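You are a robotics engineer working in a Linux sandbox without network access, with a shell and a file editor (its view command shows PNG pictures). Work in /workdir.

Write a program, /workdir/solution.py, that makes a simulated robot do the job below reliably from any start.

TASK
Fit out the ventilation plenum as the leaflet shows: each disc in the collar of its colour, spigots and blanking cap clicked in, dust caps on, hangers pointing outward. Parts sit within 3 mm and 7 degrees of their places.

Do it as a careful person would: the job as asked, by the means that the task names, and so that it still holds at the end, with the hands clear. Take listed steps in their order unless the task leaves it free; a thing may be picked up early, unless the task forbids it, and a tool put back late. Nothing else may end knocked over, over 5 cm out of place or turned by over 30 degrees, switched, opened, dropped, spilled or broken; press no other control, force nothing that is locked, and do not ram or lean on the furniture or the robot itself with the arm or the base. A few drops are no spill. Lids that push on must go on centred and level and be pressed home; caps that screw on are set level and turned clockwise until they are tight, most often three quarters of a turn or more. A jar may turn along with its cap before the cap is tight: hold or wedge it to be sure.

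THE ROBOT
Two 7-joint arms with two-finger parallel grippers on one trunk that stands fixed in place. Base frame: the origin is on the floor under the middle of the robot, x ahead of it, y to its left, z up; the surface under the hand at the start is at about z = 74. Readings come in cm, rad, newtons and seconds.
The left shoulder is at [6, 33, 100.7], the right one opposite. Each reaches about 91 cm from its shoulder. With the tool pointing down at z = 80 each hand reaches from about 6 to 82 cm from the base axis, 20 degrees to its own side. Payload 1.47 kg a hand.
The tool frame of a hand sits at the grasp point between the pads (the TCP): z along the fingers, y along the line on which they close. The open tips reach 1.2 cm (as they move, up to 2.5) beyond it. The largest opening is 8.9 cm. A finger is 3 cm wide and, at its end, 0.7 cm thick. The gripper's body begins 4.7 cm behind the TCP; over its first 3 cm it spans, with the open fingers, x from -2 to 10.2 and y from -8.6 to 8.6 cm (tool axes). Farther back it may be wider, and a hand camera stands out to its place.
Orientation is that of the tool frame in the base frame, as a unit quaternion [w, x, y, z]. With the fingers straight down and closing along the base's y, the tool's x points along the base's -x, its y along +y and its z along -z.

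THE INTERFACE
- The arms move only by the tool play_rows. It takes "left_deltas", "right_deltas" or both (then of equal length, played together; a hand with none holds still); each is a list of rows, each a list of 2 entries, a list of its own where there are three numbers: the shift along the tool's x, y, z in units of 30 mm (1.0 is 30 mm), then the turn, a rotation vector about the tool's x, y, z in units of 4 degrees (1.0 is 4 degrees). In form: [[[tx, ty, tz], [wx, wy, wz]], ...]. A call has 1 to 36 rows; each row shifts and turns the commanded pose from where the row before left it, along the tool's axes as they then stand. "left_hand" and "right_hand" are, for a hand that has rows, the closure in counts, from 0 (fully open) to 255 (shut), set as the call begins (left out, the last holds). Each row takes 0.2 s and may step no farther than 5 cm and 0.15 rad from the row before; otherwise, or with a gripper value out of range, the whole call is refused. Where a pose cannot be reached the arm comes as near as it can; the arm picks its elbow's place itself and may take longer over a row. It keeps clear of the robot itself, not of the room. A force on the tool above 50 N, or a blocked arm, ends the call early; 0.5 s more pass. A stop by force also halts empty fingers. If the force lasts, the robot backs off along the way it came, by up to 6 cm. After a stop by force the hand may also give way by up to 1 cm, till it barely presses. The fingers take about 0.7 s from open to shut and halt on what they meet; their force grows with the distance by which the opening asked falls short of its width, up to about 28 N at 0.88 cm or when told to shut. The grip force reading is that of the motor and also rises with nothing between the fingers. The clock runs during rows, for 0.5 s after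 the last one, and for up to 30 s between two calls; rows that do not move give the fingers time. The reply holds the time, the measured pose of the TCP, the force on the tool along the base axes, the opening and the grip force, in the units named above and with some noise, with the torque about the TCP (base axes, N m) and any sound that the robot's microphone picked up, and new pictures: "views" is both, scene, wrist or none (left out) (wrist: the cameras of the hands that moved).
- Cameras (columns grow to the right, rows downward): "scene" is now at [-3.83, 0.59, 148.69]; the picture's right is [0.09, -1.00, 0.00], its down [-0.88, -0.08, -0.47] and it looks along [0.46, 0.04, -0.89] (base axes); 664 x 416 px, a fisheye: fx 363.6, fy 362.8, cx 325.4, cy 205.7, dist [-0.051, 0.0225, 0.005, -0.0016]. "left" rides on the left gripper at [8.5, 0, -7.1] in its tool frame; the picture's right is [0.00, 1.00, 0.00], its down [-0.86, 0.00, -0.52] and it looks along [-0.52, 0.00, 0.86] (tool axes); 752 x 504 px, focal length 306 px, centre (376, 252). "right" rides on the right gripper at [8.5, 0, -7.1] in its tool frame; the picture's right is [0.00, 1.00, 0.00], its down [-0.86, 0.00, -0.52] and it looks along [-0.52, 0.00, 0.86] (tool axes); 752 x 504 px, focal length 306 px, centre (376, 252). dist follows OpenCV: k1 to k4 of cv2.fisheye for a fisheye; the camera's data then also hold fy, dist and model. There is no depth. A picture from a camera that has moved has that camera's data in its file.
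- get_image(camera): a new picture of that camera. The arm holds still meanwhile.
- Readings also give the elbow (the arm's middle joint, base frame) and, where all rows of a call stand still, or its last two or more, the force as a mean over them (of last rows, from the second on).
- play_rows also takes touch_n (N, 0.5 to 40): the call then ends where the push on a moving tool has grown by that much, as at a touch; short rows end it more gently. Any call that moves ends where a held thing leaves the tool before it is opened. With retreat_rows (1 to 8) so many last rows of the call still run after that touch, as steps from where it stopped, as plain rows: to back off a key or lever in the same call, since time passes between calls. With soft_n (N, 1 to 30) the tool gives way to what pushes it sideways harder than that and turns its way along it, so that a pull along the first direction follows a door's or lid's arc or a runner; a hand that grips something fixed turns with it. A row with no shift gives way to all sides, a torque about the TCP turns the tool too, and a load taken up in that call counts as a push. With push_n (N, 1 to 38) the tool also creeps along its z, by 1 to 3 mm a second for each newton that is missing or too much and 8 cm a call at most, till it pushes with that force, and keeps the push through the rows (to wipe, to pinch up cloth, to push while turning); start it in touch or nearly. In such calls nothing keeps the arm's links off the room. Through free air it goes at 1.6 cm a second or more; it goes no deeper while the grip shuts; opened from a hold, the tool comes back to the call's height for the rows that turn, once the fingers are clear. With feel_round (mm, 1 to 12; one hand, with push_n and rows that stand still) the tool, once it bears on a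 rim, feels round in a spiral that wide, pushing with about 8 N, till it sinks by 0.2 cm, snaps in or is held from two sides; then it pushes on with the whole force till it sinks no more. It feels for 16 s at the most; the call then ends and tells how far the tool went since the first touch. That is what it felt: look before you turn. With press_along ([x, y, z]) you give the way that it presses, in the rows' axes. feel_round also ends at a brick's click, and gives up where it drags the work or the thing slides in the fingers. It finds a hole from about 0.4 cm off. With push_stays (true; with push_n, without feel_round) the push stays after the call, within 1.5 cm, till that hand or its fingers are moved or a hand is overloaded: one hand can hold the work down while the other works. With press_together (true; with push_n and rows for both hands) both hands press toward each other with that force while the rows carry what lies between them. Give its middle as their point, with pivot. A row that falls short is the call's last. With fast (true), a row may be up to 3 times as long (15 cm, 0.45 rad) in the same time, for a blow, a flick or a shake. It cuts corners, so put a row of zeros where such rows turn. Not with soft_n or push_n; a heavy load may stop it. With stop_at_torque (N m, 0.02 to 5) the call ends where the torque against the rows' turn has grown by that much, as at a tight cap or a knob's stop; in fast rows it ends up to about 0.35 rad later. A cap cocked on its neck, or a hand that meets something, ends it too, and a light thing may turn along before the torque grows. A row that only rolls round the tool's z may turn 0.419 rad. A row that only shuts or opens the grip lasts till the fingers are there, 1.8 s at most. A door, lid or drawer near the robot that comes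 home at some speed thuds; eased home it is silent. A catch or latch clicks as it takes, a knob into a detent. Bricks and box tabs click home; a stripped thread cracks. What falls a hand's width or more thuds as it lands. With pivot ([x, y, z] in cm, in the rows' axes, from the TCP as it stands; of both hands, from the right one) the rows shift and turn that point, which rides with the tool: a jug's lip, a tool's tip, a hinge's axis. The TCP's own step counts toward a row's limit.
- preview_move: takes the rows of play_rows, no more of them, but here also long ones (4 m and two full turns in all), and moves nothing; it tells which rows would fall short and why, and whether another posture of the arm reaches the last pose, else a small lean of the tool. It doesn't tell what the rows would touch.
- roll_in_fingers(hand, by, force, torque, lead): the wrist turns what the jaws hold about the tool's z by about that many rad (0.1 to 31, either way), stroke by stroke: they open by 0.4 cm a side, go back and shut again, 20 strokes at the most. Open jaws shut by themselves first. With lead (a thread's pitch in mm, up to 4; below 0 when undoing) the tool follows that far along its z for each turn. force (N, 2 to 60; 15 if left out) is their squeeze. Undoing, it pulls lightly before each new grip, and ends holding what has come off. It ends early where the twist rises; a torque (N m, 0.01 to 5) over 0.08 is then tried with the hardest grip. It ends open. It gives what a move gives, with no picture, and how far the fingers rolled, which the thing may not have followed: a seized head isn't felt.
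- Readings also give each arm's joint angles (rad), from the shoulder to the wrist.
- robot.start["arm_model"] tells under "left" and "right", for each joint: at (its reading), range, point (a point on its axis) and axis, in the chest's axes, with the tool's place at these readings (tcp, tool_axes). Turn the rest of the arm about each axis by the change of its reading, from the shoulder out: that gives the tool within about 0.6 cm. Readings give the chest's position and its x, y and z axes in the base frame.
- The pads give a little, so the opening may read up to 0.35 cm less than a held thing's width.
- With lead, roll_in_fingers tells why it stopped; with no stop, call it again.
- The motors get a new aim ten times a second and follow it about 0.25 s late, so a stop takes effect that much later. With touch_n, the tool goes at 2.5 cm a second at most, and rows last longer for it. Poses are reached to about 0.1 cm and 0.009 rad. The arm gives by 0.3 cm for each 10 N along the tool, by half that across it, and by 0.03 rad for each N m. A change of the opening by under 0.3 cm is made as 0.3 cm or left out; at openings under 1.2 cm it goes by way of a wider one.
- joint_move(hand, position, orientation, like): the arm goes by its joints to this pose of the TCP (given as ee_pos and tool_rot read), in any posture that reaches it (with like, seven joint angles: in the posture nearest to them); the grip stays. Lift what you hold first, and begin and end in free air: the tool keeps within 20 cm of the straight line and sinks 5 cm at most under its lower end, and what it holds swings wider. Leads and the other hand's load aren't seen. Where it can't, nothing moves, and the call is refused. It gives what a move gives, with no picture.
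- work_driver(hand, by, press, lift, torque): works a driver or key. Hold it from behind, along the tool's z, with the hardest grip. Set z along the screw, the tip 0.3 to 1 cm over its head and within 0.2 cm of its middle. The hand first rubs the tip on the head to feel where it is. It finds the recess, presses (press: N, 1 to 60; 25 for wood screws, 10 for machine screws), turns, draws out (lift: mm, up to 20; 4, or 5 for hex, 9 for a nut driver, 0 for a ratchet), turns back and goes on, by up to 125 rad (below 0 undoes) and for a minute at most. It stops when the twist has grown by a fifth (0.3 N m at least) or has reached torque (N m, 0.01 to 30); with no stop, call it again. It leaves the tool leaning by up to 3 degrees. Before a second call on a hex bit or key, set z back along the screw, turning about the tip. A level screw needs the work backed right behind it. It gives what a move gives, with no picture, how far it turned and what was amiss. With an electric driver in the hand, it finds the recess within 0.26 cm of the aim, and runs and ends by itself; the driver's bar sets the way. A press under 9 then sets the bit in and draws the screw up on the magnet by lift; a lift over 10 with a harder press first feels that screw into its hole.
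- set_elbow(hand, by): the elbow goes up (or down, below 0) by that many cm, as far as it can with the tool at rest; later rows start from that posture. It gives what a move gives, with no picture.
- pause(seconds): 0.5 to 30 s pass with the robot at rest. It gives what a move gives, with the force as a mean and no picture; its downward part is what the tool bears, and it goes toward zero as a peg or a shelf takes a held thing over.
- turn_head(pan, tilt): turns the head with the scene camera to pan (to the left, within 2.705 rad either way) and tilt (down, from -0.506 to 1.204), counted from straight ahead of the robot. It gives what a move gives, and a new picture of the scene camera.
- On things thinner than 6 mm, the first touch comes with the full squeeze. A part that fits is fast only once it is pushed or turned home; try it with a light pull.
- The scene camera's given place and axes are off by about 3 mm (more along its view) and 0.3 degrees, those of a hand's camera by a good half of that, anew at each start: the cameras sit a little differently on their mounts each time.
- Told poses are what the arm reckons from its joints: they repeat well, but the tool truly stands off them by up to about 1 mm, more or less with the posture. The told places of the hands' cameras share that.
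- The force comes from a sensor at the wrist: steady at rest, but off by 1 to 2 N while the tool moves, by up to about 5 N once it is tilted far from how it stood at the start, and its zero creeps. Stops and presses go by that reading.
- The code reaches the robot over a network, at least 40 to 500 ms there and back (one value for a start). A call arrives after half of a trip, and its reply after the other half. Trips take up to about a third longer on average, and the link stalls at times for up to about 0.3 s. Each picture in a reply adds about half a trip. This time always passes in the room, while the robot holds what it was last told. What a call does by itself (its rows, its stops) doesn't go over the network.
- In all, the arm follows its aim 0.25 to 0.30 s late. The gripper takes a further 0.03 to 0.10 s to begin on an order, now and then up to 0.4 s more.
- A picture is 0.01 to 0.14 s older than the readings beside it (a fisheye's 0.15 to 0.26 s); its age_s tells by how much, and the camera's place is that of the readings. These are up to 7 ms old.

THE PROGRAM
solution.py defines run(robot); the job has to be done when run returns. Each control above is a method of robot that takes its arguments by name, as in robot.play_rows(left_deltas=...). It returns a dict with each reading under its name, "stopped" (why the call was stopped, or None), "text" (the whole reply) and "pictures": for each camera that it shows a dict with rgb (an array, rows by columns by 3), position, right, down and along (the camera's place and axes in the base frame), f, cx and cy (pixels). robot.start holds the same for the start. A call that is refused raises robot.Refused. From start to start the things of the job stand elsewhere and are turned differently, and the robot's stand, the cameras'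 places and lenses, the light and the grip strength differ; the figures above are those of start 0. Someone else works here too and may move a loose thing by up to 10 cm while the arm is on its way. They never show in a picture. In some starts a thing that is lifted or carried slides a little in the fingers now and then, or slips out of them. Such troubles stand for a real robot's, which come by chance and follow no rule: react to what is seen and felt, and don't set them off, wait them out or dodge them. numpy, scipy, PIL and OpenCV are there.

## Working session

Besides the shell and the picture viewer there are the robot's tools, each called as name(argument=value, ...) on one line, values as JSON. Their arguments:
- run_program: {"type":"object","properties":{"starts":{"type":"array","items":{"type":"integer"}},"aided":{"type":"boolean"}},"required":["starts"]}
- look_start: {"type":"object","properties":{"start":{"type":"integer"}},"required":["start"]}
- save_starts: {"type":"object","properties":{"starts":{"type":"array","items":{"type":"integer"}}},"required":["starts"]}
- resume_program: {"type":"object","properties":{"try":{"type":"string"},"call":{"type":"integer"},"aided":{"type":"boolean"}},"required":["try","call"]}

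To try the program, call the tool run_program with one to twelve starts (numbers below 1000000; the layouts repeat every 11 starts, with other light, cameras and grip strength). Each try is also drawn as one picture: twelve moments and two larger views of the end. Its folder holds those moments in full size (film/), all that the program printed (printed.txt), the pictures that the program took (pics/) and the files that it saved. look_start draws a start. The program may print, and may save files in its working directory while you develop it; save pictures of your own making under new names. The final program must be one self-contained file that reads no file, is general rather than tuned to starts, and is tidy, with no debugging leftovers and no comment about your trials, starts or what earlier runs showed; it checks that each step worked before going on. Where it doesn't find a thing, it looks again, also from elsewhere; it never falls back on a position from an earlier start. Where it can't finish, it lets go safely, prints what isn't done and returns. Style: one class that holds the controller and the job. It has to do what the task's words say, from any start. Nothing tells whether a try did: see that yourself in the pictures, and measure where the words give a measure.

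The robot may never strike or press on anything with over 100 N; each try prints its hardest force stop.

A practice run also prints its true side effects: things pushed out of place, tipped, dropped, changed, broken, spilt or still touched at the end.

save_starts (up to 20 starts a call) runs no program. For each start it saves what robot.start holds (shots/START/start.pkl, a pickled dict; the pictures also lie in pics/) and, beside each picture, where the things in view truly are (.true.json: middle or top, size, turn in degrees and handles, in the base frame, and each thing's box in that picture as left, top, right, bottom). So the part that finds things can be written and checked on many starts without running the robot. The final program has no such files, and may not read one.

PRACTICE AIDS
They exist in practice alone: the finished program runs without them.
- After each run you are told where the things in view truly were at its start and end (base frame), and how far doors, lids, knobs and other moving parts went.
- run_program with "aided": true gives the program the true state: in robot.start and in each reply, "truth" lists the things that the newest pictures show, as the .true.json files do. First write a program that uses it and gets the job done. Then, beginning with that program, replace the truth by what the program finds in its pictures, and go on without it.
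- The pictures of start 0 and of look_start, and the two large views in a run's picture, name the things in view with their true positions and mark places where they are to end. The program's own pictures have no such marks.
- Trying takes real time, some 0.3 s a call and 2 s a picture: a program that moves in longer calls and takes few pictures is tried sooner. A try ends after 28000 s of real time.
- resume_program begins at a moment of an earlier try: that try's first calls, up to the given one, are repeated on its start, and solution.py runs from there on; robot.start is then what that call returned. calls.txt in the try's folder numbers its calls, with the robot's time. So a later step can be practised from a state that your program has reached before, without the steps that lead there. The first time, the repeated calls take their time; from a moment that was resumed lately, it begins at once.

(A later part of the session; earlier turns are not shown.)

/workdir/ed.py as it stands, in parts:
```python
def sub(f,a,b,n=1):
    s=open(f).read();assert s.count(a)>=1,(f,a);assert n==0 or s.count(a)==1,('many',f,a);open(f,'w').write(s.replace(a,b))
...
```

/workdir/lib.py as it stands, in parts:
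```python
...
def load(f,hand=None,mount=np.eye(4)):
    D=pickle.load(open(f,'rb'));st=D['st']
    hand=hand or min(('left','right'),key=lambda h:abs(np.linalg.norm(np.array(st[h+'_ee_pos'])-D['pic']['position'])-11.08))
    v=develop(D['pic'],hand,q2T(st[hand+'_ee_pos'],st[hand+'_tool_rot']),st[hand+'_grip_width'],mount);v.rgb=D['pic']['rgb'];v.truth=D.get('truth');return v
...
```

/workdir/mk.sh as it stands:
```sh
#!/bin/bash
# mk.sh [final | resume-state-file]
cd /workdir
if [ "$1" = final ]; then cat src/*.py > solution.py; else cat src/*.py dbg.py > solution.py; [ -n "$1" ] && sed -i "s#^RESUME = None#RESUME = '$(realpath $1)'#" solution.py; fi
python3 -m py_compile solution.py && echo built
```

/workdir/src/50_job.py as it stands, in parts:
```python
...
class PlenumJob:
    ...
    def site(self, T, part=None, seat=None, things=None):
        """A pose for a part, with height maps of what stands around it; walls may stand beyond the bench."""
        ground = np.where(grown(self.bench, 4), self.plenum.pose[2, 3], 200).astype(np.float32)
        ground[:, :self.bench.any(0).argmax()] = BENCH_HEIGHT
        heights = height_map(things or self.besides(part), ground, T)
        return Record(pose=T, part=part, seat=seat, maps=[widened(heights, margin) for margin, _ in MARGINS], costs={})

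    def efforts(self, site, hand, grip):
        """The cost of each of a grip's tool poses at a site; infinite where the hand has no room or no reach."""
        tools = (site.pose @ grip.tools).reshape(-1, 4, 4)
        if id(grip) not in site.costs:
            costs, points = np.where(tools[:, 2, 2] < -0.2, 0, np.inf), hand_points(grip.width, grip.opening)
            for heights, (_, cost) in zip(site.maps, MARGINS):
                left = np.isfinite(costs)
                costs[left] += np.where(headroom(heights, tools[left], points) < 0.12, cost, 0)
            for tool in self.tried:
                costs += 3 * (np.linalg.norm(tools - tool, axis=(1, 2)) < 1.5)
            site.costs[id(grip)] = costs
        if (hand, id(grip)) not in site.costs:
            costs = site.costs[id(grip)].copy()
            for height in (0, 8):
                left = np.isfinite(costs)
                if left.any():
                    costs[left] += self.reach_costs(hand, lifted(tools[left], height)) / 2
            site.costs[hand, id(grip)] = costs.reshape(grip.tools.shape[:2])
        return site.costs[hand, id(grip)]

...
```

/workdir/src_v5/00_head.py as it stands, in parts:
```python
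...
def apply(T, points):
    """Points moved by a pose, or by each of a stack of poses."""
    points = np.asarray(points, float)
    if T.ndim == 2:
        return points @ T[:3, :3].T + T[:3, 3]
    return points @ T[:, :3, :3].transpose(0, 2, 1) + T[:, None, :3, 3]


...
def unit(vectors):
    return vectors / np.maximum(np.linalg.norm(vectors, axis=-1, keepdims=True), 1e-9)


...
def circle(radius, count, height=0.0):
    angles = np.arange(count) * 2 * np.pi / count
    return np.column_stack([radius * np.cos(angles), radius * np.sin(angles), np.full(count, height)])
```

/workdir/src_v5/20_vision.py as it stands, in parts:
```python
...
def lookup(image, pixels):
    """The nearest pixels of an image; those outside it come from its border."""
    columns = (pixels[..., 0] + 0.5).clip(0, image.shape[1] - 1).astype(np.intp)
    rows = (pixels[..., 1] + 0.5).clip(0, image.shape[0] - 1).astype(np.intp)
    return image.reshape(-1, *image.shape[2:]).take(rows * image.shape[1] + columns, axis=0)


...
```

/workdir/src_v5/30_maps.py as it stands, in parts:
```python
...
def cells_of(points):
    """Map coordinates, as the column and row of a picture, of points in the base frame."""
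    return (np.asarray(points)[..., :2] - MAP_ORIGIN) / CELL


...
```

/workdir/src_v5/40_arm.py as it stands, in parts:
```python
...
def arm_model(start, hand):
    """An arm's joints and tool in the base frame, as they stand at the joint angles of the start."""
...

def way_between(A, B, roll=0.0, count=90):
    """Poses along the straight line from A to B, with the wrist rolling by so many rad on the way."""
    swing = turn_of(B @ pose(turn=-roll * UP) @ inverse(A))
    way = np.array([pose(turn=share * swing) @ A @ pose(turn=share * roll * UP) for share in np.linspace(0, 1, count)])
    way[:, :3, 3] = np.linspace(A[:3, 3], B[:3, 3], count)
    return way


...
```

```bash
cd /workdir && cat > u18.py <<'E'
import pickle,sys,numpy as np
exec(open('src/00_head.py').read()+open('src/10_shapes.py').read()+open('src/40_arm.py').read())
np.set_printoptions(precision=1,suppress=True)
S=pickle.load(open('shots/4/start.pkl','rb'))
arm=arm_model(S,'left')
def fk(q):
    L=np.eye(4);P=[]
    for tw,c,p in zip(arm.twists,np.array(q)-arm.at,arm.points):
        P.append(apply(L,p)); L=L@(np.eye(4)+np.sin(c)*tw+(1-np.cos(c))*tw@tw)
    return np.array(P),L@arm.tool
for q in ([0.2,1.3,1.,1.2,0.1,0.7,-1.6],[0.7,0.6,0.5,1.8,-1.,1.2,-0.5]):
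    P,T=fk(q);print(P,T[:3],sep='\n')
E
python3 u18.py; grep -n "seat w" runs/019_start15/log.txt | grep "pick" | grep spigot | cut -c1-200
```

```text
[[  6.   33.  100.7]
 [  6.   33.  100.7]
 [ 33.7  27.4 108.5]
 [ 33.5  22.9 105.8]
 [ 51.3  -5.7  95.9]
 [ 51.3  -5.7  95.9]
 [ 54.8 -16.4  91. ]]
[[ -0.3  -0.9  -0.3  49.6]
 [ -0.5   0.4  -0.8 -28. ]
 [  0.8  -0.   -0.5  83.1]]
[[  6.   33.  100.7]
 [  6.   33.  100.7]
 [ 18.6  22.4 124.9]
 [ 19.9  18.  122.3]
 [ 28.4 -11.2 104.7]
 [ 28.4 -11.2 104.7]
 [ 32.9 -14.9  93.8]]
[[-0.5 -0.7  0.5 40.3]
 [-0.7  0.6  0.3 -9.8]
 [-0.6 -0.2 -0.8 81.8]]
1028: 438  934.9  pick(plan(0.2 left grey spigot (64.28,-2.34,73.98 y-0 t0.0) -> (43.72,0.46,81.86 y-60 t0.0) seat w5.6 lean 0))
1069: 452  966.7  pick(plan(0.6 right grey spigot (43.63,-38.53,73.97 y0 t0.0) -> (43.72,8.94,81.86 y45 t0.0) seat w5.6 lean 0))
1110: 466  991.7  pick(plan(1.1 left grey spigot (31.46,17.74,74.01 y2 t0.0) -> (52.00,0.45,81.86 y-0 t0.0) seat w5.6 lean 0))
1174: 490 1038.9  pick(plan(1.6 right grey spigot (34.00,-16.00,73.96 y-15 t0.0) -> (43.72,17.42,81.86 y30 t0.0) seat w5.6 lean 0))
1287: 539 1141.0  pick(plan(1.1 right grey spigot (46.17,-27.31,73.99 y-0 t0.0) -> (52.00,17.41,81.86 y-15 t0.0) seat w5.6 lean 0))
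```

```bash
cd /workdir && cp -r src src_v6 && cat ed.py && cat > e10.py <<'E'
from ed import *
sub(A, '''def way_between(A, B''', '''def forearm_room(arm, heights, tools):
    """For each pose, how far the underside of the forearm, from the wrist on, stands over a height map."""
    wrists = apply(tools, [(0, 0, -26)])
    sections = wrists + unit(arm.points[0] - wrists) * [[6], [15]]
    points = sections[:, :, None] + circle(5, 6, -9.5)
    return (points[..., 2] - lookup(heights, cells_of(points))).min((1, 2))


def way_between(A, B''')
sub(J, '''            costs = site.costs[id(grip)].copy()
''', '''            costs = site.costs[id(grip)] + np.where(forearm_room(self.arms[hand], site.maps[-1], tools) < 0, 12, 0)
''')
E
python3 e10.py && ./mk.sh && cat tplan.py | head -60; cat ttumble.py | head -70
```

```text
def sub(f,a,b,n=1):
    s=open(f).read();assert s.count(a)>=1,(f,a);assert n==0 or s.count(a)==1,('many',f,a);open(f,'w').write(s.replace(a,b))
def between(f,a,b,new):
    s=open(f).read();i=s.index(a);j=s.index(b,i) if b else len(s);open(f,'w').write(s[:i]+new+s[j:])
H,S,V,M,A,J=['src/'+n for n in ('00_head.py','10_shapes.py','20_vision.py','30_maps.py','40_arm.py','50_job.py')]
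built
from lib import *
# offline: survey from saved pictures, then plan the whole job with instant moves
class R: Refused=KeyError
def world(k):
    f=f'/workdir/w{k}.pkl';st=pickle.load(open(f'shots/{k}/start.pkl','rb'));r=R();r.start=st;J=PlenumJob(r)
    if not os.path.exists(f):
        vs=[load(f) for f in sorted(glob.glob(f'runs/005_start{k}/s_*.pkl'))]+[J.view_from(st['pictures'][h],h) for h in SIDES]
        for h in SIDES:
            b=bench_level([v for v in vs if v.hand==h])
            for v in vs:
                if v.hand==h: sort_colours(v,b)
        T,m=calibrate(vs,find_plenum(vs),J.mounts);T[2,3]=74;J.plenum=Record(body=PLENUM,pose=T);J.bench=find_bench(vs,T);L=find_leaflet(vs,J.bench,J.plenum)
        J.fixtures=[J.plenum,Record(body=LEAFLET_ROOM,pose=L)];rack=find_things(vs,RACK_KIND,'wood',grown(J.bench,-3),74,J.fixtures)[0];J.fixtures.append(Record(body=RACK,pose=rack[0]))
        cols=collar_colours(vs,T);J.list_seats(cols);J.take_stock(vs,J.bench);print(k,len(J.parts),'rack',rack[1])
        pickle.dump((T,J.bench,L,rack[0],cols,[(p.name,p.colour,p.pose) for p in J.parts]),open(f,'wb'));J=PlenumJob(r)
    T,J.bench,L,rack,cols,parts=pickle.load(open(f,'rb'));J.plenum=Record(body=PLENUM,pose=T);J.fixtures=[J.plenum,Record(body=LEAFLET_ROOM,pose=L),Record(body=RACK,pose=rack)];J.list_seats(cols)
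    J.parts=[new_part(n,c,P) for n,c,P in parts]
    for h,s in SIDES.items(): J.state[h+'_ee_pos']=[31,38*s,111];J.state[h+'_tool_rot']=quaternion_of(spin('z',180)@DOWN)
    return J
def scramble(seed):
    rng=np.random.default_rng(seed);J=world(seed%11);P=J.plenum.pose[:3,3].copy()
    sh=np.r_[rng.choice([42.5,47.5,52.5,57.5,57.5,62.5]),rng.choice([-6,-1,4,9,14]),74]-P;sh[2]=0
    for f in J.fixtures+J.seats: f.pose=pose(sh)@f.pose
    P+=sh;J.fixtures[1].pose=pose(P+(rng.uniform(21.5,26.5),rng.uniform(-9,9),0))@spin('z',rng.uniform(-9,9))
    J.bench=region(grid((-21,44.5),(-65,65))+P[:2]);parts=J.parts;J.parts=[]
    for p in parts:
        h=height_map(J.things(),np.float32(0))
        for _ in range(5000):
            if p.name=='hanger':
                c=J.fixtures[2].pose[:3,3]+(*rng.normal(0,(13,12)),0);T=pose((*c[:2],74))@spin('z',rng.uniform(0,360))@p.kind.rests[0];o=apply(T,p.body.edges[:,0])
                if (lookup(h,cells_of(o))<o[:,2]).all() and o[:,0].min()>P[0]-20 and np.hypot(c[0]-6,abs(c[1])-33)<76 and lookup(h,cells_of(apply(T,grid([0],span(2,.5),np.arange(9))))).max()<76: break
            else:
                c=P+(rng.uniform(-19,25),rng.uniform(-53,53),0);T=pose((*c[:2],74))@spin('z',rng.uniform(0,360));gapmin=3.4 if rng.random()<.1 else 6
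                if h[around(c,gapmin)].max()==0 and 22<np.hypot(c[0]-6,abs(c[1])-33)<78 and np.hypot(*c[:2])<95: break
        p.pose=T;J.parts.append(p)
    return J
def play(J,tag):
    t0=time.time();out=[];moves=0;fail=False
    for name in KINDS:
        for i in range(30):
            seats=[s for s in J.seats if s.name==name and not s.part]
            if not seats or not any(p.name==name for p in J.parts): break
            try: p=J.plan(seats)
            except RuntimeError: out.append(f'NOPLAN {name} {[q.pose[:3,3]-J.plenum.pose[:3,3] for q in J.parts if q.name==name]}');fail=True;break
            moves+=1;part=p.source.part;J.hand=p.hand;J.tried.append(part.pose@p.grasp)
            if p.target is None:
                m0=middle_of(part);part.pose=laid_flat(part.kind,part.body,p.moves[-1]@part.pose,74);part.weighed=False
                out.append(f"DRAG {p.hand[0]} {p.cost:.0f} {np.round(m0[:2])}->{np.round(middle_of(part)[:2])} turn {yaw(p.moves[-1]):.0f}");continue
            lean=180-tilt_of(part.pose@p.grasp)
            if p.cost>3.5 or not p.target.seat: out.append(f"{part.name[:4]} {p.hand[0]} {p.cost:.0f} ({part.pose[0,3]:.0f},{part.pose[1,3]:.0f}) L{lean:.0f}"+('' if p.target.seat else f' VIA w{p.grip.width}'))
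            part.pose=p.goal
            if p.target.seat: p.target.seat.part=part;J.parts=[q for q in J.parts if q is not part]
        else: out.append('LOOP');fail=True
        if fail: break
    print(tag,'FAIL' if fail else 'ok',moves,round(time.time()-t0),'s:',' | '.join(out[:14]),flush=True)
    if fail:
        h=height_map(J.things(),np.float32(74));im=cv2.applyColorMap(((h-74)*20).clip(0,255).astype(np.uint8),cv2.COLORMAP_VIRIDIS);c=cells_of(middle_of([q for q in J.parts if q.name==name][0]))
        cv2.imwrite(f'v/fail{tag}.png',cv2.warpAffine(im,np.float32([[3,0,200-3*c[0]],[0,3,200-3*c[1]]]),(400,400),flags=0))
if __name__=='__main__':
    for k in map(int,sys.argv[1:]): play(world(k) if k<11 else scramble(k),k)
from tplan import *
COM={'disc':(0,0,.43),'blanking cap':(0,0,1.35),'dust cap':(0,0,1.45),'spigot':(0,0,2.6),'hanger':(.5,0,5.4)}
def topple(part,T,rng):
    c=np.array(COM[part.name]);P=np.vstack([part.body.corners,part.body.edges[::3,0]])-c;R=T[:3,:3].copy();p=apply(T,c)
    steps=np.array([cv2.Rodrigues(v*np.radians(1.5))[0] for v in circle(1,24)])
    for i in range(300):
        h=-(P@(steps@R)[:,2].T).min(0);h0=-(P@R[2]).min()
        if h.min()>h0-1e-4: break
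        R=steps[h.argmin()]@R
    T=pose((p[0],p[1],74))@resting(part.body,pose(turn=R),c)
    return laid_flat(part.kind,part.body,T,74) if askew(part.kind,T)<5 else T
def case(seed):
    rng=np.random.default_rng(seed);J=world(seed%11);names=list(KINDS);name=names[seed%5]
    for s in J.seats:
        if names.index(s.name)<names.index(name): s.part=new_part(s.name,s.colour,s.pose)
    J.parts=[p for p in J.parts if names.index(p.name)>=names.index(name)]
    mine=[p for p in J.parts if p.name==name];part=mine[rng.integers(len(mine))]
    for p in mine:
        if p is not part:
            s=J.empty_seats(p.name,p.colour)[0];s.part=new_part(s.name,s.colour,s.pose)
    J.parts=[p for p in J.parts if p.name!=name]
    for p in J.parts: p.weighed=True
    h=height_map(J.things(),np.float32(0));seat=J.empty_seats(name,part.colour)[0]
    while True:
        c=middle_of(part)+(seat.pose[:3,3]-middle_of(part))*rng.uniform(0,.7)+rng.normal(0,7,3)
        T=topple(part,pose(c,turn_of(q2T((0,0,0),rng.normal(size=4))))@pose(-np.array(COM[name])),rng);o=apply(T,part.body.edges[:,0])
        if askew(part.kind,T)>30 and (lookup(h,cells_of(o))<o[:,2]).all() and lookup(J.bench,cells_of(o)).all(): break
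    part.pose=T;part.weighed=False;J.parts.append(part);t0=time.time();out=[];res='LOOP';first=T
    d=np.abs(apply(inverse(J.plenum.pose),middle_of(part))[:2])-(9.2,13.5)
    for i in range(12):
        try: p=J.plan(J.empty_seats(name))
        except RuntimeError: res='NOPLAN';break
        q=p.source.part;J.hand=p.hand;J.tried.append(q.pose@p.grasp);a0=askew(q.kind,q.pose);who='' if q is part else q.name+' '
        if p.target is None:
            m0=middle_of(q);q.pose=p.moves[-1]@q.pose;q.weighed=False;out.append(f'{who}DRAG {p.cost:.0f} {np.round(middle_of(q)-m0)[:2]}');continue
        l0,l1=(180-tilt_of(T@p.grasp) for T in (q.pose,p.goal))
        if p.target.seat: out.append(f'SEAT {p.cost:.0f} L{l0:.0f}');res='ok';break
        fall=apply(p.goal,q.body.corners)[:,2].min()-74;a1=askew(q.kind,p.goal);q.pose=topple(q,p.goal,rng);q.weighed=q.weighed and a1<5
        out.append(f'{who}{p.hand[0]}{p.cost:.0f} w{p.grip.width} L{l0:.0f}/{l1:.0f} {a0:.0f}>{a1:.0f}>{askew(q.kind,q.pose):.0f} d{fall:.1f}')
    print(seed,name,res,f'{askew(part.kind,first):.0f}deg at {np.round(first[:2,3])} wall {np.linalg.norm(d.clip(min=0)):.0f} {time.time()-t0:.0f}s:',' | '.join(out),flush=True)
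    if res!='ok':
        h=height_map(J.things(),np.float32(74));im=cv2.applyColorMap(((h-74)*20).clip(0,255).astype(np.uint8),cv2.COLORMAP_VIRIDIS);c=cells_of(middle_of(part))
        cv2.imwrite(f'v/fail{seed}.png',cv2.warpAffine(im,np.float32([[3,0,200-3*c[0]],[0,3,200-3*c[1]]]),(400,400),flags=0))
if __name__=='__main__':
    for k in map(int,sys.argv[1:]): case(k)
```

```bash
cd /workdir && export OMP_NUM_THREADS=1 OPENBLAS_NUM_THREADS=1 && cat lib.py | head -8; (python3 tplan.py 0 1 2 3 4 5 6 7 8 9 10 > o0.txt 2>&1 &  python3 ttumble.py $(seq 0 29) > o1.txt 2>&1; wait); cut -c1-250 o0.txt o1.txt
```

```text
import glob,pickle,os,time,sys
exec(''.join(open(f).read() for f in sorted(glob.glob('/workdir/src/*.py'))))
np.set_printoptions(precision=2,suppress=True,linewidth=200)
def q2T(p,q):
    q=np.array(q,float);q/=np.linalg.norm(q);s=np.linalg.norm(q[1:]);return pose(p,q[1:]/max(s,1e-12)*2*math.atan2(s,q[0]))
def load(f,hand=None,mount=np.eye(4)):
    D=pickle.load(open(f,'rb'));st=D['st']
    hand=hand or min(('left','right'),key=lambda h:abs(np.linalg.norm(np.array(st[h+'_ee_pos'])-D['pic']['position'])-11.08))
0 ok 18 5 s: hang l 5 (58,-0) L49
1 ok 21 11 s: DRAG r 10 [ 71. -12.]->[ 75. -15.] turn 20 | hang r 4 (78,-19) L11 VIA w4.0 | hang r 4 (61,-29) L11 VIA w4.0
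2 ok 22 11 s: DRAG r 16 [ 62. -19.]->[ 60. -22.] turn 40 | hang r 6 (59,-27) L11 VIA w4.0 | DRAG r 9 [ 70. -11.]->[ 74. -12.] turn -20 | hang r 7 (71,-16) L4 VIA w4.0 | dust r 5 (44,-5) L20
3 ok 21 7 s: DRAG r 11 [ 72. -17.]->[ 78. -18.] turn -20 | hang r 5 (81,-32) L11 VIA w4.0 | hang r 3 (82,-19) L11 VIA w4.0
4 ok 18 4 s: 
5 ok 19 6 s: hang r 5 (63,-25) L24 | hang r 5 (51,-26) L24 | dust r 4 (56,-13) L30 | dust l 3 (58,31) L20 VIA w5.8
6 ok 21 8 s: DRAG r 9 [ 55. -15.]->[ 52. -16.] turn 20 | hang r 6 (48,-19) L11 VIA w4.0 | hang l 5 (44,-23) L21 VIA w4.0
7 ok 20 6 s: hang l 5 (35,-21) L11 VIA w4.0 | hang r 3 (63,-0) L11 VIA w4.0
8 ok 20 7 s: hang r 7 (77,5) L11 VIA w4.0 | hang r 7 (46,-32) L11 VIA w4.0
9 ok 21 9 s: DRAG l 9 [73.  8.]->[76.  6.] turn 20 | hang l 4 (78,2) L11 VIA w4.0 | hang l 4 (40,-17) L11 VIA w4.0 | spig r 4 (85,-14) L30
10 ok 20 6 s: hang r 6 (71,-22) L5 VIA w4.0 | hang r 11 (72,-30) L10 VIA w4.0 | disc r 4 (78,-1) L20
0 hanger ok 91deg at [53. -4.] wall 5 3s: r13 w0.2 L1/57 91>34>0 d0.4 | r4 w4.0 L11/11 0>0>0 d0.0 | SEAT 1 L34
1 disc ok 136deg at [77. 23.] wall 18 2s: l17 w5.0 L27/70 136>40>0 d1.4 | SEAT 0 L0
2 blanking cap ok 145deg at [73. 35.] wall 23 4s: l17 w6.0 L35/70 145>40>0 d0.8 | SEAT 0 L0
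3 spigot ok 93deg at [ 50. -22.] wall 8 1s: r4 w5.6 L26/70 93>0>0 d0.0 | SEAT 0 L0
4 dust cap ok 145deg at [48. 42.] wall 19 4s: l17 w5.8 L35/70 145>40>0 d0.7 | SEAT 1 L0
5 hanger ok 161deg at [ 62. -20.] wall 16 5s: l36 w4.0 L30/66 161>66>0 d0.1 | SEAT 2 L34
6 disc ok 136deg at [49. 38.] wall 21 2s: l19 w5.0 L27/63 136>47>0 d1.3 | SEAT 0 L0
7 blanking cap ok 125deg at [35. 28.] wall 11 3s: l20 w6.0 L14/70 125>50>0 d0.6 | SEAT 1 L10
8 spigot ok 59deg at [ 73. -28.] wall 11 1s: r3 w5.6 L19/60 59>0>0 d0.0 | SEAT 0 L0
9 dust cap ok 67deg at [ 47. -17.] wall 13 1s: l4 w5.8 L37/30 67>0>0 d0.0 | SEAT 0 L0
10 hanger ok 161deg at [ 56. -23.] wall 6 5s: DRAG 18 [-2. -4.] | r50 w4.0 L1/70 161>91>162 d0.0 | r32 w4.0 L31/70 162>61>0 d0.0 | SEAT 2 L39
11 disc ok 137deg at [ 47. -23.] wall 23 3s: DRAG 15 [14. -8.] | r20 w5.0 L17/70 137>50>0 d1.2 | SEAT 0 L0
12 blanking cap ok 146deg at [72. 23.] wall 16 4s: l31 w6.0 L16/70 146>80>0 d0.3 | SEAT 0 L0
13 spigot ok 180deg at [43. 12.] wall 6 4s: l25 w5.6 L40/70 180>70>94 d0.0 | l7 w5.6 L25/70 94>0>0 d0.0 | SEAT 0 L0
14 dust cap ok 145deg at [46. 13.] wall 7 12s: l24 w5.8 L11/70 145>70>68 d0.5 | l11 w5.8 L19/35 68>15>0 d0.7 | SEAT 1 L0
15 hanger ok 91deg at [ 51. -18.] wall 15 3s: r13 w0.2 L1/57 91>34>0 d0.4 | SEAT 2 L34
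16 disc ok 136deg at [65. 25.] wall 3 3s: DRAG 14 [6. 8.] | l18 w5.0 L27/70 136>40>0 d1.7 | SEAT 0 L0
17 blanking cap ok 145deg at [42. 29.] wall 12 4s: l19 w6.0 L28/70 145>50>0 d0.6 | SEAT 0 L0
18 spigot ok 93deg at [30.  8.] wall 6 1s: r5 w5.6 L35/60 93>0>0 d0.0 | SEAT 0 L0
19 dust cap ok 68deg at [65. 15.] wall 8 4s: l11 w5.8 L19/42 68>18>0 d1.0 | SEAT 1 L0
20 hanger ok 161deg at [ 47. -27.] wall 27 4s: r30 w4.0 L30/70 161>61>0 d0.0 | SEAT 2 L39
21 disc ok 136deg at [47. 26.] wall 14 3s: l15 w5.0 L67/42 136>28>0 d1.6 | SEAT 0 L0
22 blanking cap ok 125deg at [43. 46.] wall 18 3s: l19 w6.0 L20/66 125>46>0 d1.3 | SEAT 1 L10
23 spigot ok 94deg at [41.  4.] wall 6 1s: l4 w5.6 L33/70 94>0>0 d0.0 | SEAT 1 L0
24 dust cap ok 145deg at [46. 13.] wall 3 9s: r21 w5.8 L18/70 145>60>67 d0.5 | r12 w5.8 L20/35 67>15>0 d0.7 | SEAT 1 L0
25 hanger ok 161deg at [ 60. -31.] wall 20 3s: DRAG 15 [-6.  2.] | r31 w4.0 L30/70 161>61>0 d0.0 | SEAT 1 L34
26 disc ok 136deg at [ 30. -11.] wall 10 3s: l16 w5.0 L37/70 136>30>0 d1.8 | SEAT 0 L0
27 blanking cap ok 146deg at [48. 42.] wall 19 3s: l19 w6.0 L26/70 146>50>0 d0.6 | SEAT 0 L0
28 spigot ok 94deg at [70. 23.] wall 7 3s: l14 w5.6 L8/70 94>20>0 d0.0 | SEAT 0 L0
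29 dust cap ok 145deg at [26. 12.] wall 8 5s: l16 w5.8 L35/70 145>40>0 d0.7 | SEAT 0 L0
```

run_program(starts=[12,13,14,16,17,19], aided=true)

```text
start 12: the program ran to its end; ended at 638 s after 326 calls; force stops 1, the hardest at 50 N; side effects: none; picture: runs/020_start12/film.png
truly, at the start (base frame, cm): green restrictor disc middle [49.6, -57.4, 75.1], turned 175.0 degrees; red dust cap middle [42.2, -6.3, 75.6], turned 115.0 degrees; blue restrictor disc middle [60.6, 26.5, 75.1], turned 105.0 degrees; red dust cap middle [55.9, -38.4, 75.6], turned 49.0 degrees; yellow restrictor disc middle [77.2, 19.2, 75.1], turned 73.0 degrees; red dust cap middle [47.9, 15.4, 75.6], turned -153.0 degrees; purple restrictor disc middle [54.1, 41.0, 75.1], turned 68.0 degrees; red dust cap middle [68.5, 17.6, 75.6], turned 29.0 degrees; orange restrictor disc middle [73.0, -23.5, 75.1], turned 80.0 degrees; red dust cap middle [42.3, -34.7, 75.6], turned 123.0 degrees; hanger bracket middle [55.8, -28.6, 74.2], turned 169.0 degrees; hanger bracket middle [70.5, -11.6, 74.2], turned 106.0 degrees; duct spigot middle [73.9, 4.4, 76.7], turned -6.0 degrees; black blanking cap middle [66.1, 37.5, 75.6], turned -78.0 degrees; duct spigot middle [46.7, 27.5, 76.7], turned 36.0 degrees; duct spigot middle [42.1, 4.2, 76.7], turned 6.0 degrees
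truly, at the end (base frame, cm): red dust cap middle [53.8, -5.9, 87.8], turned 90.0 degrees; red dust cap middle [62.1, -14.5, 87.8], turned -90.0 degrees; red dust cap middle [62.1, 2.5, 87.8], turned 90.0 degrees; red dust cap middle [53.7, 2.4, 87.8], turned -91.0 degrees; red dust cap middle [53.8, -14.4, 87.8], turned -90.0 degrees; hanger bracket middle [57.5, -21.5, 81.2], turned -90.0 degrees; hanger bracket middle [57.6, 9.5, 81.2], turned 90.0 degrees; duct spigot middle [62.0, 2.5, 84.6], turned -34.0 degrees; black blanking cap middle [62.1, -6.0, 83.5], turned -90.0 degrees; duct spigot middle [53.7, 2.5, 84.6], turned 67.0 degrees; duct spigot middle [53.8, -14.5, 84.6], turned 37.0 degrees; duct spigot middle [53.8, -6.0, 84.6], turned -101.0 degrees; duct spigot middle [62.1, -14.5, 84.6], turned 95.0 degrees
dust cap: the part left the fingers
The plenum is fitted out.
t 638.4 calls 326 cpu 65 MB 153

start 13: the program ran to its end; ended at 842 s after 377 calls; force stops 1, the hardest at 50 N; side effects: none; picture: runs/020_start13/film.png
truly, at the start (base frame, cm): green restrictor disc middle [55.8, -41.5, 75.1], turned -120.0 degrees; red dust cap middle [44.5, -5.2, 75.6], turned -47.0 degrees; blue restrictor disc middle [64.3, 19.4, 75.1], turned -17.0 degrees; red dust cap middle [49.1, -32.2, 75.6], turned 14.0 degrees; yellow restrictor disc middle [69.5, 33.9, 75.1], turned 60.0 degrees; red dust cap middle [39.6, 24.0, 75.6], turned 45.0 degrees; purple restrictor disc middle [49.7, 19.8, 75.1], turned -103.0 degrees; red dust cap middle [73.1, 12.3, 75.6], turned -150.0 degrees; orange restrictor disc middle [74.8, -19.5, 75.1], turned 121.0 degrees; red dust cap middle [45.4, -44.7, 75.6], turned 84.0 degrees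; hanger bracket middle [70.4, -10.8, 74.4], turned 91.0 degrees; hanger bracket middle [62.0, -19.2, 74.2], turned 42.0 degrees; duct spigot middle [75.0, 23.0, 76.7], turned -81.0 degrees; black blanking cap middle [80.1, 34.5, 75.6], turned -4.0 degrees; duct spigot middle [51.0, 39.6, 76.7], turned -157.0 degrees; duct spigot middle [41.6, 5.6, 76.7], turned 26.0 degrees
truly, at the end (base frame, cm): red dust cap middle [53.8, -9.5, 87.8], turned -90.0 degrees; red dust cap middle [53.8, -0.9, 87.8], turned 90.0 degrees; red dust cap middle [53.8, 7.5, 87.8], turned 90.0 degrees; red dust cap middle [62.1, 7.5, 87.8], turned 90.0 degrees; red dust cap middle [62.1, -9.4, 87.8], turned 90.0 degrees; hanger bracket middle [57.6, 14.5, 81.2], turned 90.0 degrees; hanger bracket middle [57.5, -16.5, 81.2], turned -90.0 degrees; duct spigot middle [53.7, 7.5, 84.6], turned -6.0 degrees; black blanking cap middle [62.1, -1.0, 83.5], turned -90.0 degrees; duct spigot middle [62.0, 7.5, 84.6], turned -121.0 degrees; duct spigot middle [53.8, -1.0, 84.6], turned 25.0 degrees; duct spigot middle [53.8, -9.5, 84.6], turned 27.0 degrees; duct spigot middle [62.1, -9.5, 84.6], turned 130.0 degrees
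hanger: something lies where the part was to go
disc: the fingers missed the part
The plenum is fitted out.
t 841.6 calls 377 cpu 113 MB 151

start 14: the program ran to its end; ended at 582 s after 308 calls; force stops 0; side effects: none; picture: runs/020_start14/film.png
truly, at the start (base frame, cm): green restrictor disc middle [79.4, -46.5, 75.1], turned -71.0 degrees; red dust cap middle [48.5, 8.9, 75.6], turned 57.0 degrees; blue restrictor disc middle [77.4, 16.7, 75.1], turned 99.0 degrees; red dust cap middle [70.8, -46.2, 75.6], turned -3.0 degrees; yellow restrictor disc middle [53.7, 37.2, 75.1], turned 54.0 degrees; red dust cap middle [47.2, 23.8, 75.6], turned 71.0 degrees; purple restrictor disc middle [74.4, 49.4, 75.1], turned -167.0 degrees; red dust cap middle [57.8, 24.6, 75.6], turned -176.0 degrees; orange restrictor disc middle [58.9, -23.2, 75.1], turned 147.0 degrees; red dust cap middle [50.4, -43.8, 75.6], turned -17.0 degrees; hanger bracket middle [76.5, -33.9, 74.5], turned -156.0 degrees; hanger bracket middle [71.6, -17.0, 74.2], turned -174.0 degrees; duct spigot middle [69.6, 26.4, 76.7], turned 129.0 degrees; black blanking cap middle [49.3, 49.9, 75.6], turned -43.0 degrees; duct spigot middle [60.9, 50.3, 76.7], turned 157.0 degrees; duct spigot middle [78.8, -5.6, 76.7], turned -107.0 degrees
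truly, at the end (base frame, cm): red dust cap middle [67.1, -9.4, 87.8], turned 90.0 degrees; red dust cap middle [58.8, -0.9, 87.8], turned 90.0 degrees; red dust cap middle [67.1, 7.5, 87.8], turned -90.0 degrees; red dust cap middle [58.7, 7.5, 87.8], turned 90.0 degrees; red dust cap middle [58.8, -9.4, 87.8], turned 90.0 degrees; hanger bracket middle [62.6, -16.5, 81.2], turned -90.0 degrees; hanger bracket middle [62.6, 14.5, 81.2], turned 90.0 degrees; duct spigot middle [58.7, 7.5, 84.6], turned 146.0 degrees; black blanking cap middle [67.1, -1.0, 83.5], turned -90.0 degrees; duct spigot middle [67.0, 7.5, 84.6], turned -172.0 degrees; duct spigot middle [67.1, -9.5, 84.6], turned -121.0 degrees; duct spigot middle [58.8, -9.5, 84.6], turned 130.0 degrees; duct spigot middle [58.8, -1.0, 84.6], turned -88.0 degrees
The plenum is fitted out.
t 581.5 calls 308 cpu 49 MB 151

start 16: the program ran to its end; ended at 542 s after 290 calls; force stops 1, the hardest at 50 N; side effects: none; picture: runs/020_start16/film.png
truly, at the start (base frame, cm): green restrictor disc middle [57.1, -27.5, 75.1], turned -21.0 degrees; red dust cap middle [41.8, 17.5, 75.6], turned -3.0 degrees; blue restrictor disc middle [46.0, 44.2, 75.1], turned -35.0 degrees; red dust cap middle [56.1, -12.5, 75.6], turned -28.0 degrees; yellow restrictor disc middle [70.7, 30.1, 75.1], turned -123.0 degrees; red dust cap middle [44.8, 26.2, 75.6], turned 77.0 degrees; purple restrictor disc middle [69.6, 51.6, 75.1], turned -112.0 degrees; red dust cap middle [57.5, 30.8, 75.6], turned 166.0 degrees; orange restrictor disc middle [77.2, -13.5, 75.1], turned 125.0 degrees; red dust cap middle [47.2, -43.7, 75.6], turned 2.0 degrees; hanger bracket middle [66.3, -28.4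, 74.5], turned -41.0 degrees; hanger bracket middle [47.6, -29.2, 74.2], turned -132.0 degrees; duct spigot middle [44.6, 58.7, 76.7], turned -150.0 degrees; black blanking cap middle [56.3, 40.0, 75.6], turned -30.0 degrees; duct spigot middle [59.3, 61.1, 76.7], turned -2.0 degrees; duct spigot middle [74.2, 20.2, 76.7], turned 172.0 degrees
truly, at the end (base frame, cm): red dust cap middle [53.8, 0.5, 87.8], turned 90.0 degrees; red dust cap middle [62.1, 0.5, 87.8], turned -90.0 degrees; red dust cap middle [53.8, 17.5, 87.8], turned -90.0 degrees; red dust cap middle [62.1, 17.5, 87.8], turned -90.0 degrees; red dust cap middle [53.8, 9.1, 87.8], turned 90.0 degrees; hanger bracket middle [57.6, 24.5, 81.2], turned 90.0 degrees; hanger bracket middle [57.6, -6.5, 81.2], turned -90.0 degrees; duct spigot middle [53.7, 17.5, 84.6], turned -120.0 degrees; black blanking cap middle [62.0, 9.0, 83.5], turned -90.0 degrees; duct spigot middle [62.0, 17.5, 84.6], turned 42.0 degrees; duct spigot middle [53.7, 9.0, 84.6], turned 95.0 degrees; duct spigot middle [53.7, 0.5, 84.6], turned -175.0 degrees; duct spigot middle [62.0, 0.5, 84.6], turned 117.0 degrees
The plenum is fitted out.
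t 542.0 calls 290 cpu 32 MB 151

start 17: the program ran to its end; ended at 680 s after 312 calls; force stops 0; side effects: none; picture: runs/020_start17/film.png
truly, at the start (base frame, cm): green restrictor disc middle [53.2, -27.4, 75.1], turned -81.0 degrees; red dust cap middle [66.0, 5.8, 75.6], turned 0.0 degrees; blue restrictor disc middle [60.0, 25.7, 75.1], turned -124.0 degrees; red dust cap middle [42.0, -23.4, 75.6], turned -178.0 degrees; yellow restrictor disc middle [72.4, 47.5, 75.1], turned -167.0 degrees; red dust cap middle [45.1, 24.3, 75.6], turned 114.0 degrees; purple restrictor disc middle [46.6, 36.3, 75.1], turned 20.0 degrees; red dust cap middle [59.5, 38.2, 75.6], turned 103.0 degrees; orange restrictor disc middle [38.0, -11.4, 75.1], turned 88.0 degrees; red dust cap middle [52.9, -35.7, 75.6], turned -60.0 degrees; hanger bracket middle [55.5, -14.7, 74.5], turned -1.0 degrees; hanger bracket middle [43.2, -18.4, 74.9], turned 94.0 degrees; duct spigot middle [68.7, 17.6, 76.7], turned -11.0 degrees; black blanking cap middle [42.0, 46.1, 75.6], turned 105.0 degrees; duct spigot middle [73.6, 29.9, 76.7], turned -152.0 degrees; duct spigot middle [35.1, 1.3, 76.7], turned -60.0 degrees
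truly, at the end (base frame, cm): red dust cap middle [57.1, 12.5, 87.8], turned -90.0 degrees; red dust cap middle [48.7, 4.1, 87.8], turned -90.0 degrees; red dust cap middle [48.8, -4.5, 87.8], turned -90.0 degrees; red dust cap middle [48.8, 12.5, 87.8], turned 90.0 degrees; red dust cap middle [57.1, -4.4, 87.8], turned -90.0 degrees; hanger bracket middle [52.5, -11.5, 81.2], turned -90.0 degrees; hanger bracket middle [52.6, 19.5, 81.2], turned 90.0 degrees; duct spigot middle [57.0, 12.5, 84.6], turned 6.0 degrees; black blanking cap middle [57.0, 4.0, 83.5], turned 90.0 degrees; duct spigot middle [48.8, -4.5, 84.6], turned -109.0 degrees; duct spigot middle [48.7, 12.5, 84.6], turned -76.0 degrees; duct spigot middle [57.1, -4.5, 84.6], turned -68.0 degrees; duct spigot middle [48.7, 4.0, 84.6], turned 26.0 degrees
The plenum is fitted out.
t 679.9 calls 312 cpu 57 MB 151

start 19: the program ran to its end; ended at 551 s after 304 calls; force stops 0; side effects: none; picture: runs/020_start19/film.png
truly, at the start (base frame, cm): green restrictor disc middle [58.0, -29.8, 75.1], turned 77.0 degrees; red dust cap middle [76.1, -11.3, 75.6], turned -130.0 degrees; blue restrictor disc middle [64.0, 37.2, 75.1], turned -131.0 degrees; red dust cap middle [43.6, -42.4, 75.6], turned -176.0 degrees; yellow restrictor disc middle [74.1, 39.1, 75.1], turned 50.0 degrees; red dust cap middle [41.4, 12.2, 75.6], turned 62.0 degrees; purple restrictor disc middle [50.8, 14.0, 75.1], turned -121.0 degrees; red dust cap middle [64.3, 25.8, 75.6], turned 179.0 degrees; orange restrictor disc middle [52.8, -55.8, 75.1], turned 113.0 degrees; red dust cap middle [63.9, -48.1, 75.6], turned -179.0 degrees; hanger bracket middle [73.4, 1.5, 74.2], turned -138.0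 degrees; hanger bracket middle [48.8, -27.6, 74.2], turned 59.0 degrees; duct spigot middle [74.7, 12.6, 76.7], turned -144.0 degrees; black blanking cap middle [42.3, 45.4, 75.6], turned 134.0 degrees; duct spigot middle [57.0, 48.3, 76.7], turned -51.0 degrees; duct spigot middle [62.8, 15.1, 76.7], turned -52.0 degrees
truly, at the end (base frame, cm): red dust cap middle [53.7, 2.6, 87.8], turned -90.0 degrees; blue restrictor disc middle [62.1, -14.5, 82.6], turned -150.0 degrees; red dust cap middle [53.8, -14.4, 87.8], turned -90.0 degrees; yellow restrictor disc middle [53.8, 2.5, 82.6], turned 30.0 degrees; red dust cap middle [53.8, -6.0, 87.8], turned 90.0 degrees; red dust cap middle [62.1, 2.5, 87.8], turned 90.0 degrees; orange restrictor disc middle [53.8, -14.4, 82.6], turned 90.0 degrees; red dust cap middle [62.1, -14.4, 87.8], turned -90.0 degrees; hanger bracket middle [57.6, -21.5, 81.2], turned -90.0 degrees; hanger bracket middle [57.5, 9.5, 81.2], turned 90.0 degrees; duct spigot middle [62.0, 2.5, 84.6], turned -115.0 degrees; black blanking cap middle [62.1, -6.0, 83.5], turned 90.0 degrees; duct spigot middle [53.7, 2.5, 84.6], turned -35.0 degrees; duct spigot middle [53.8, -6.0, 84.6], turned 163.0 degrees; duct spigot middle [62.1, -14.5, 84.6], turned -165.0 degrees; duct spigot middle [53.8, -14.5, 84.6], turned 49.0 degrees
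spigot: something is in the fingers' way
The plenum is fitted out.
t 551.0 calls 304 cpu 42 MB 152
```

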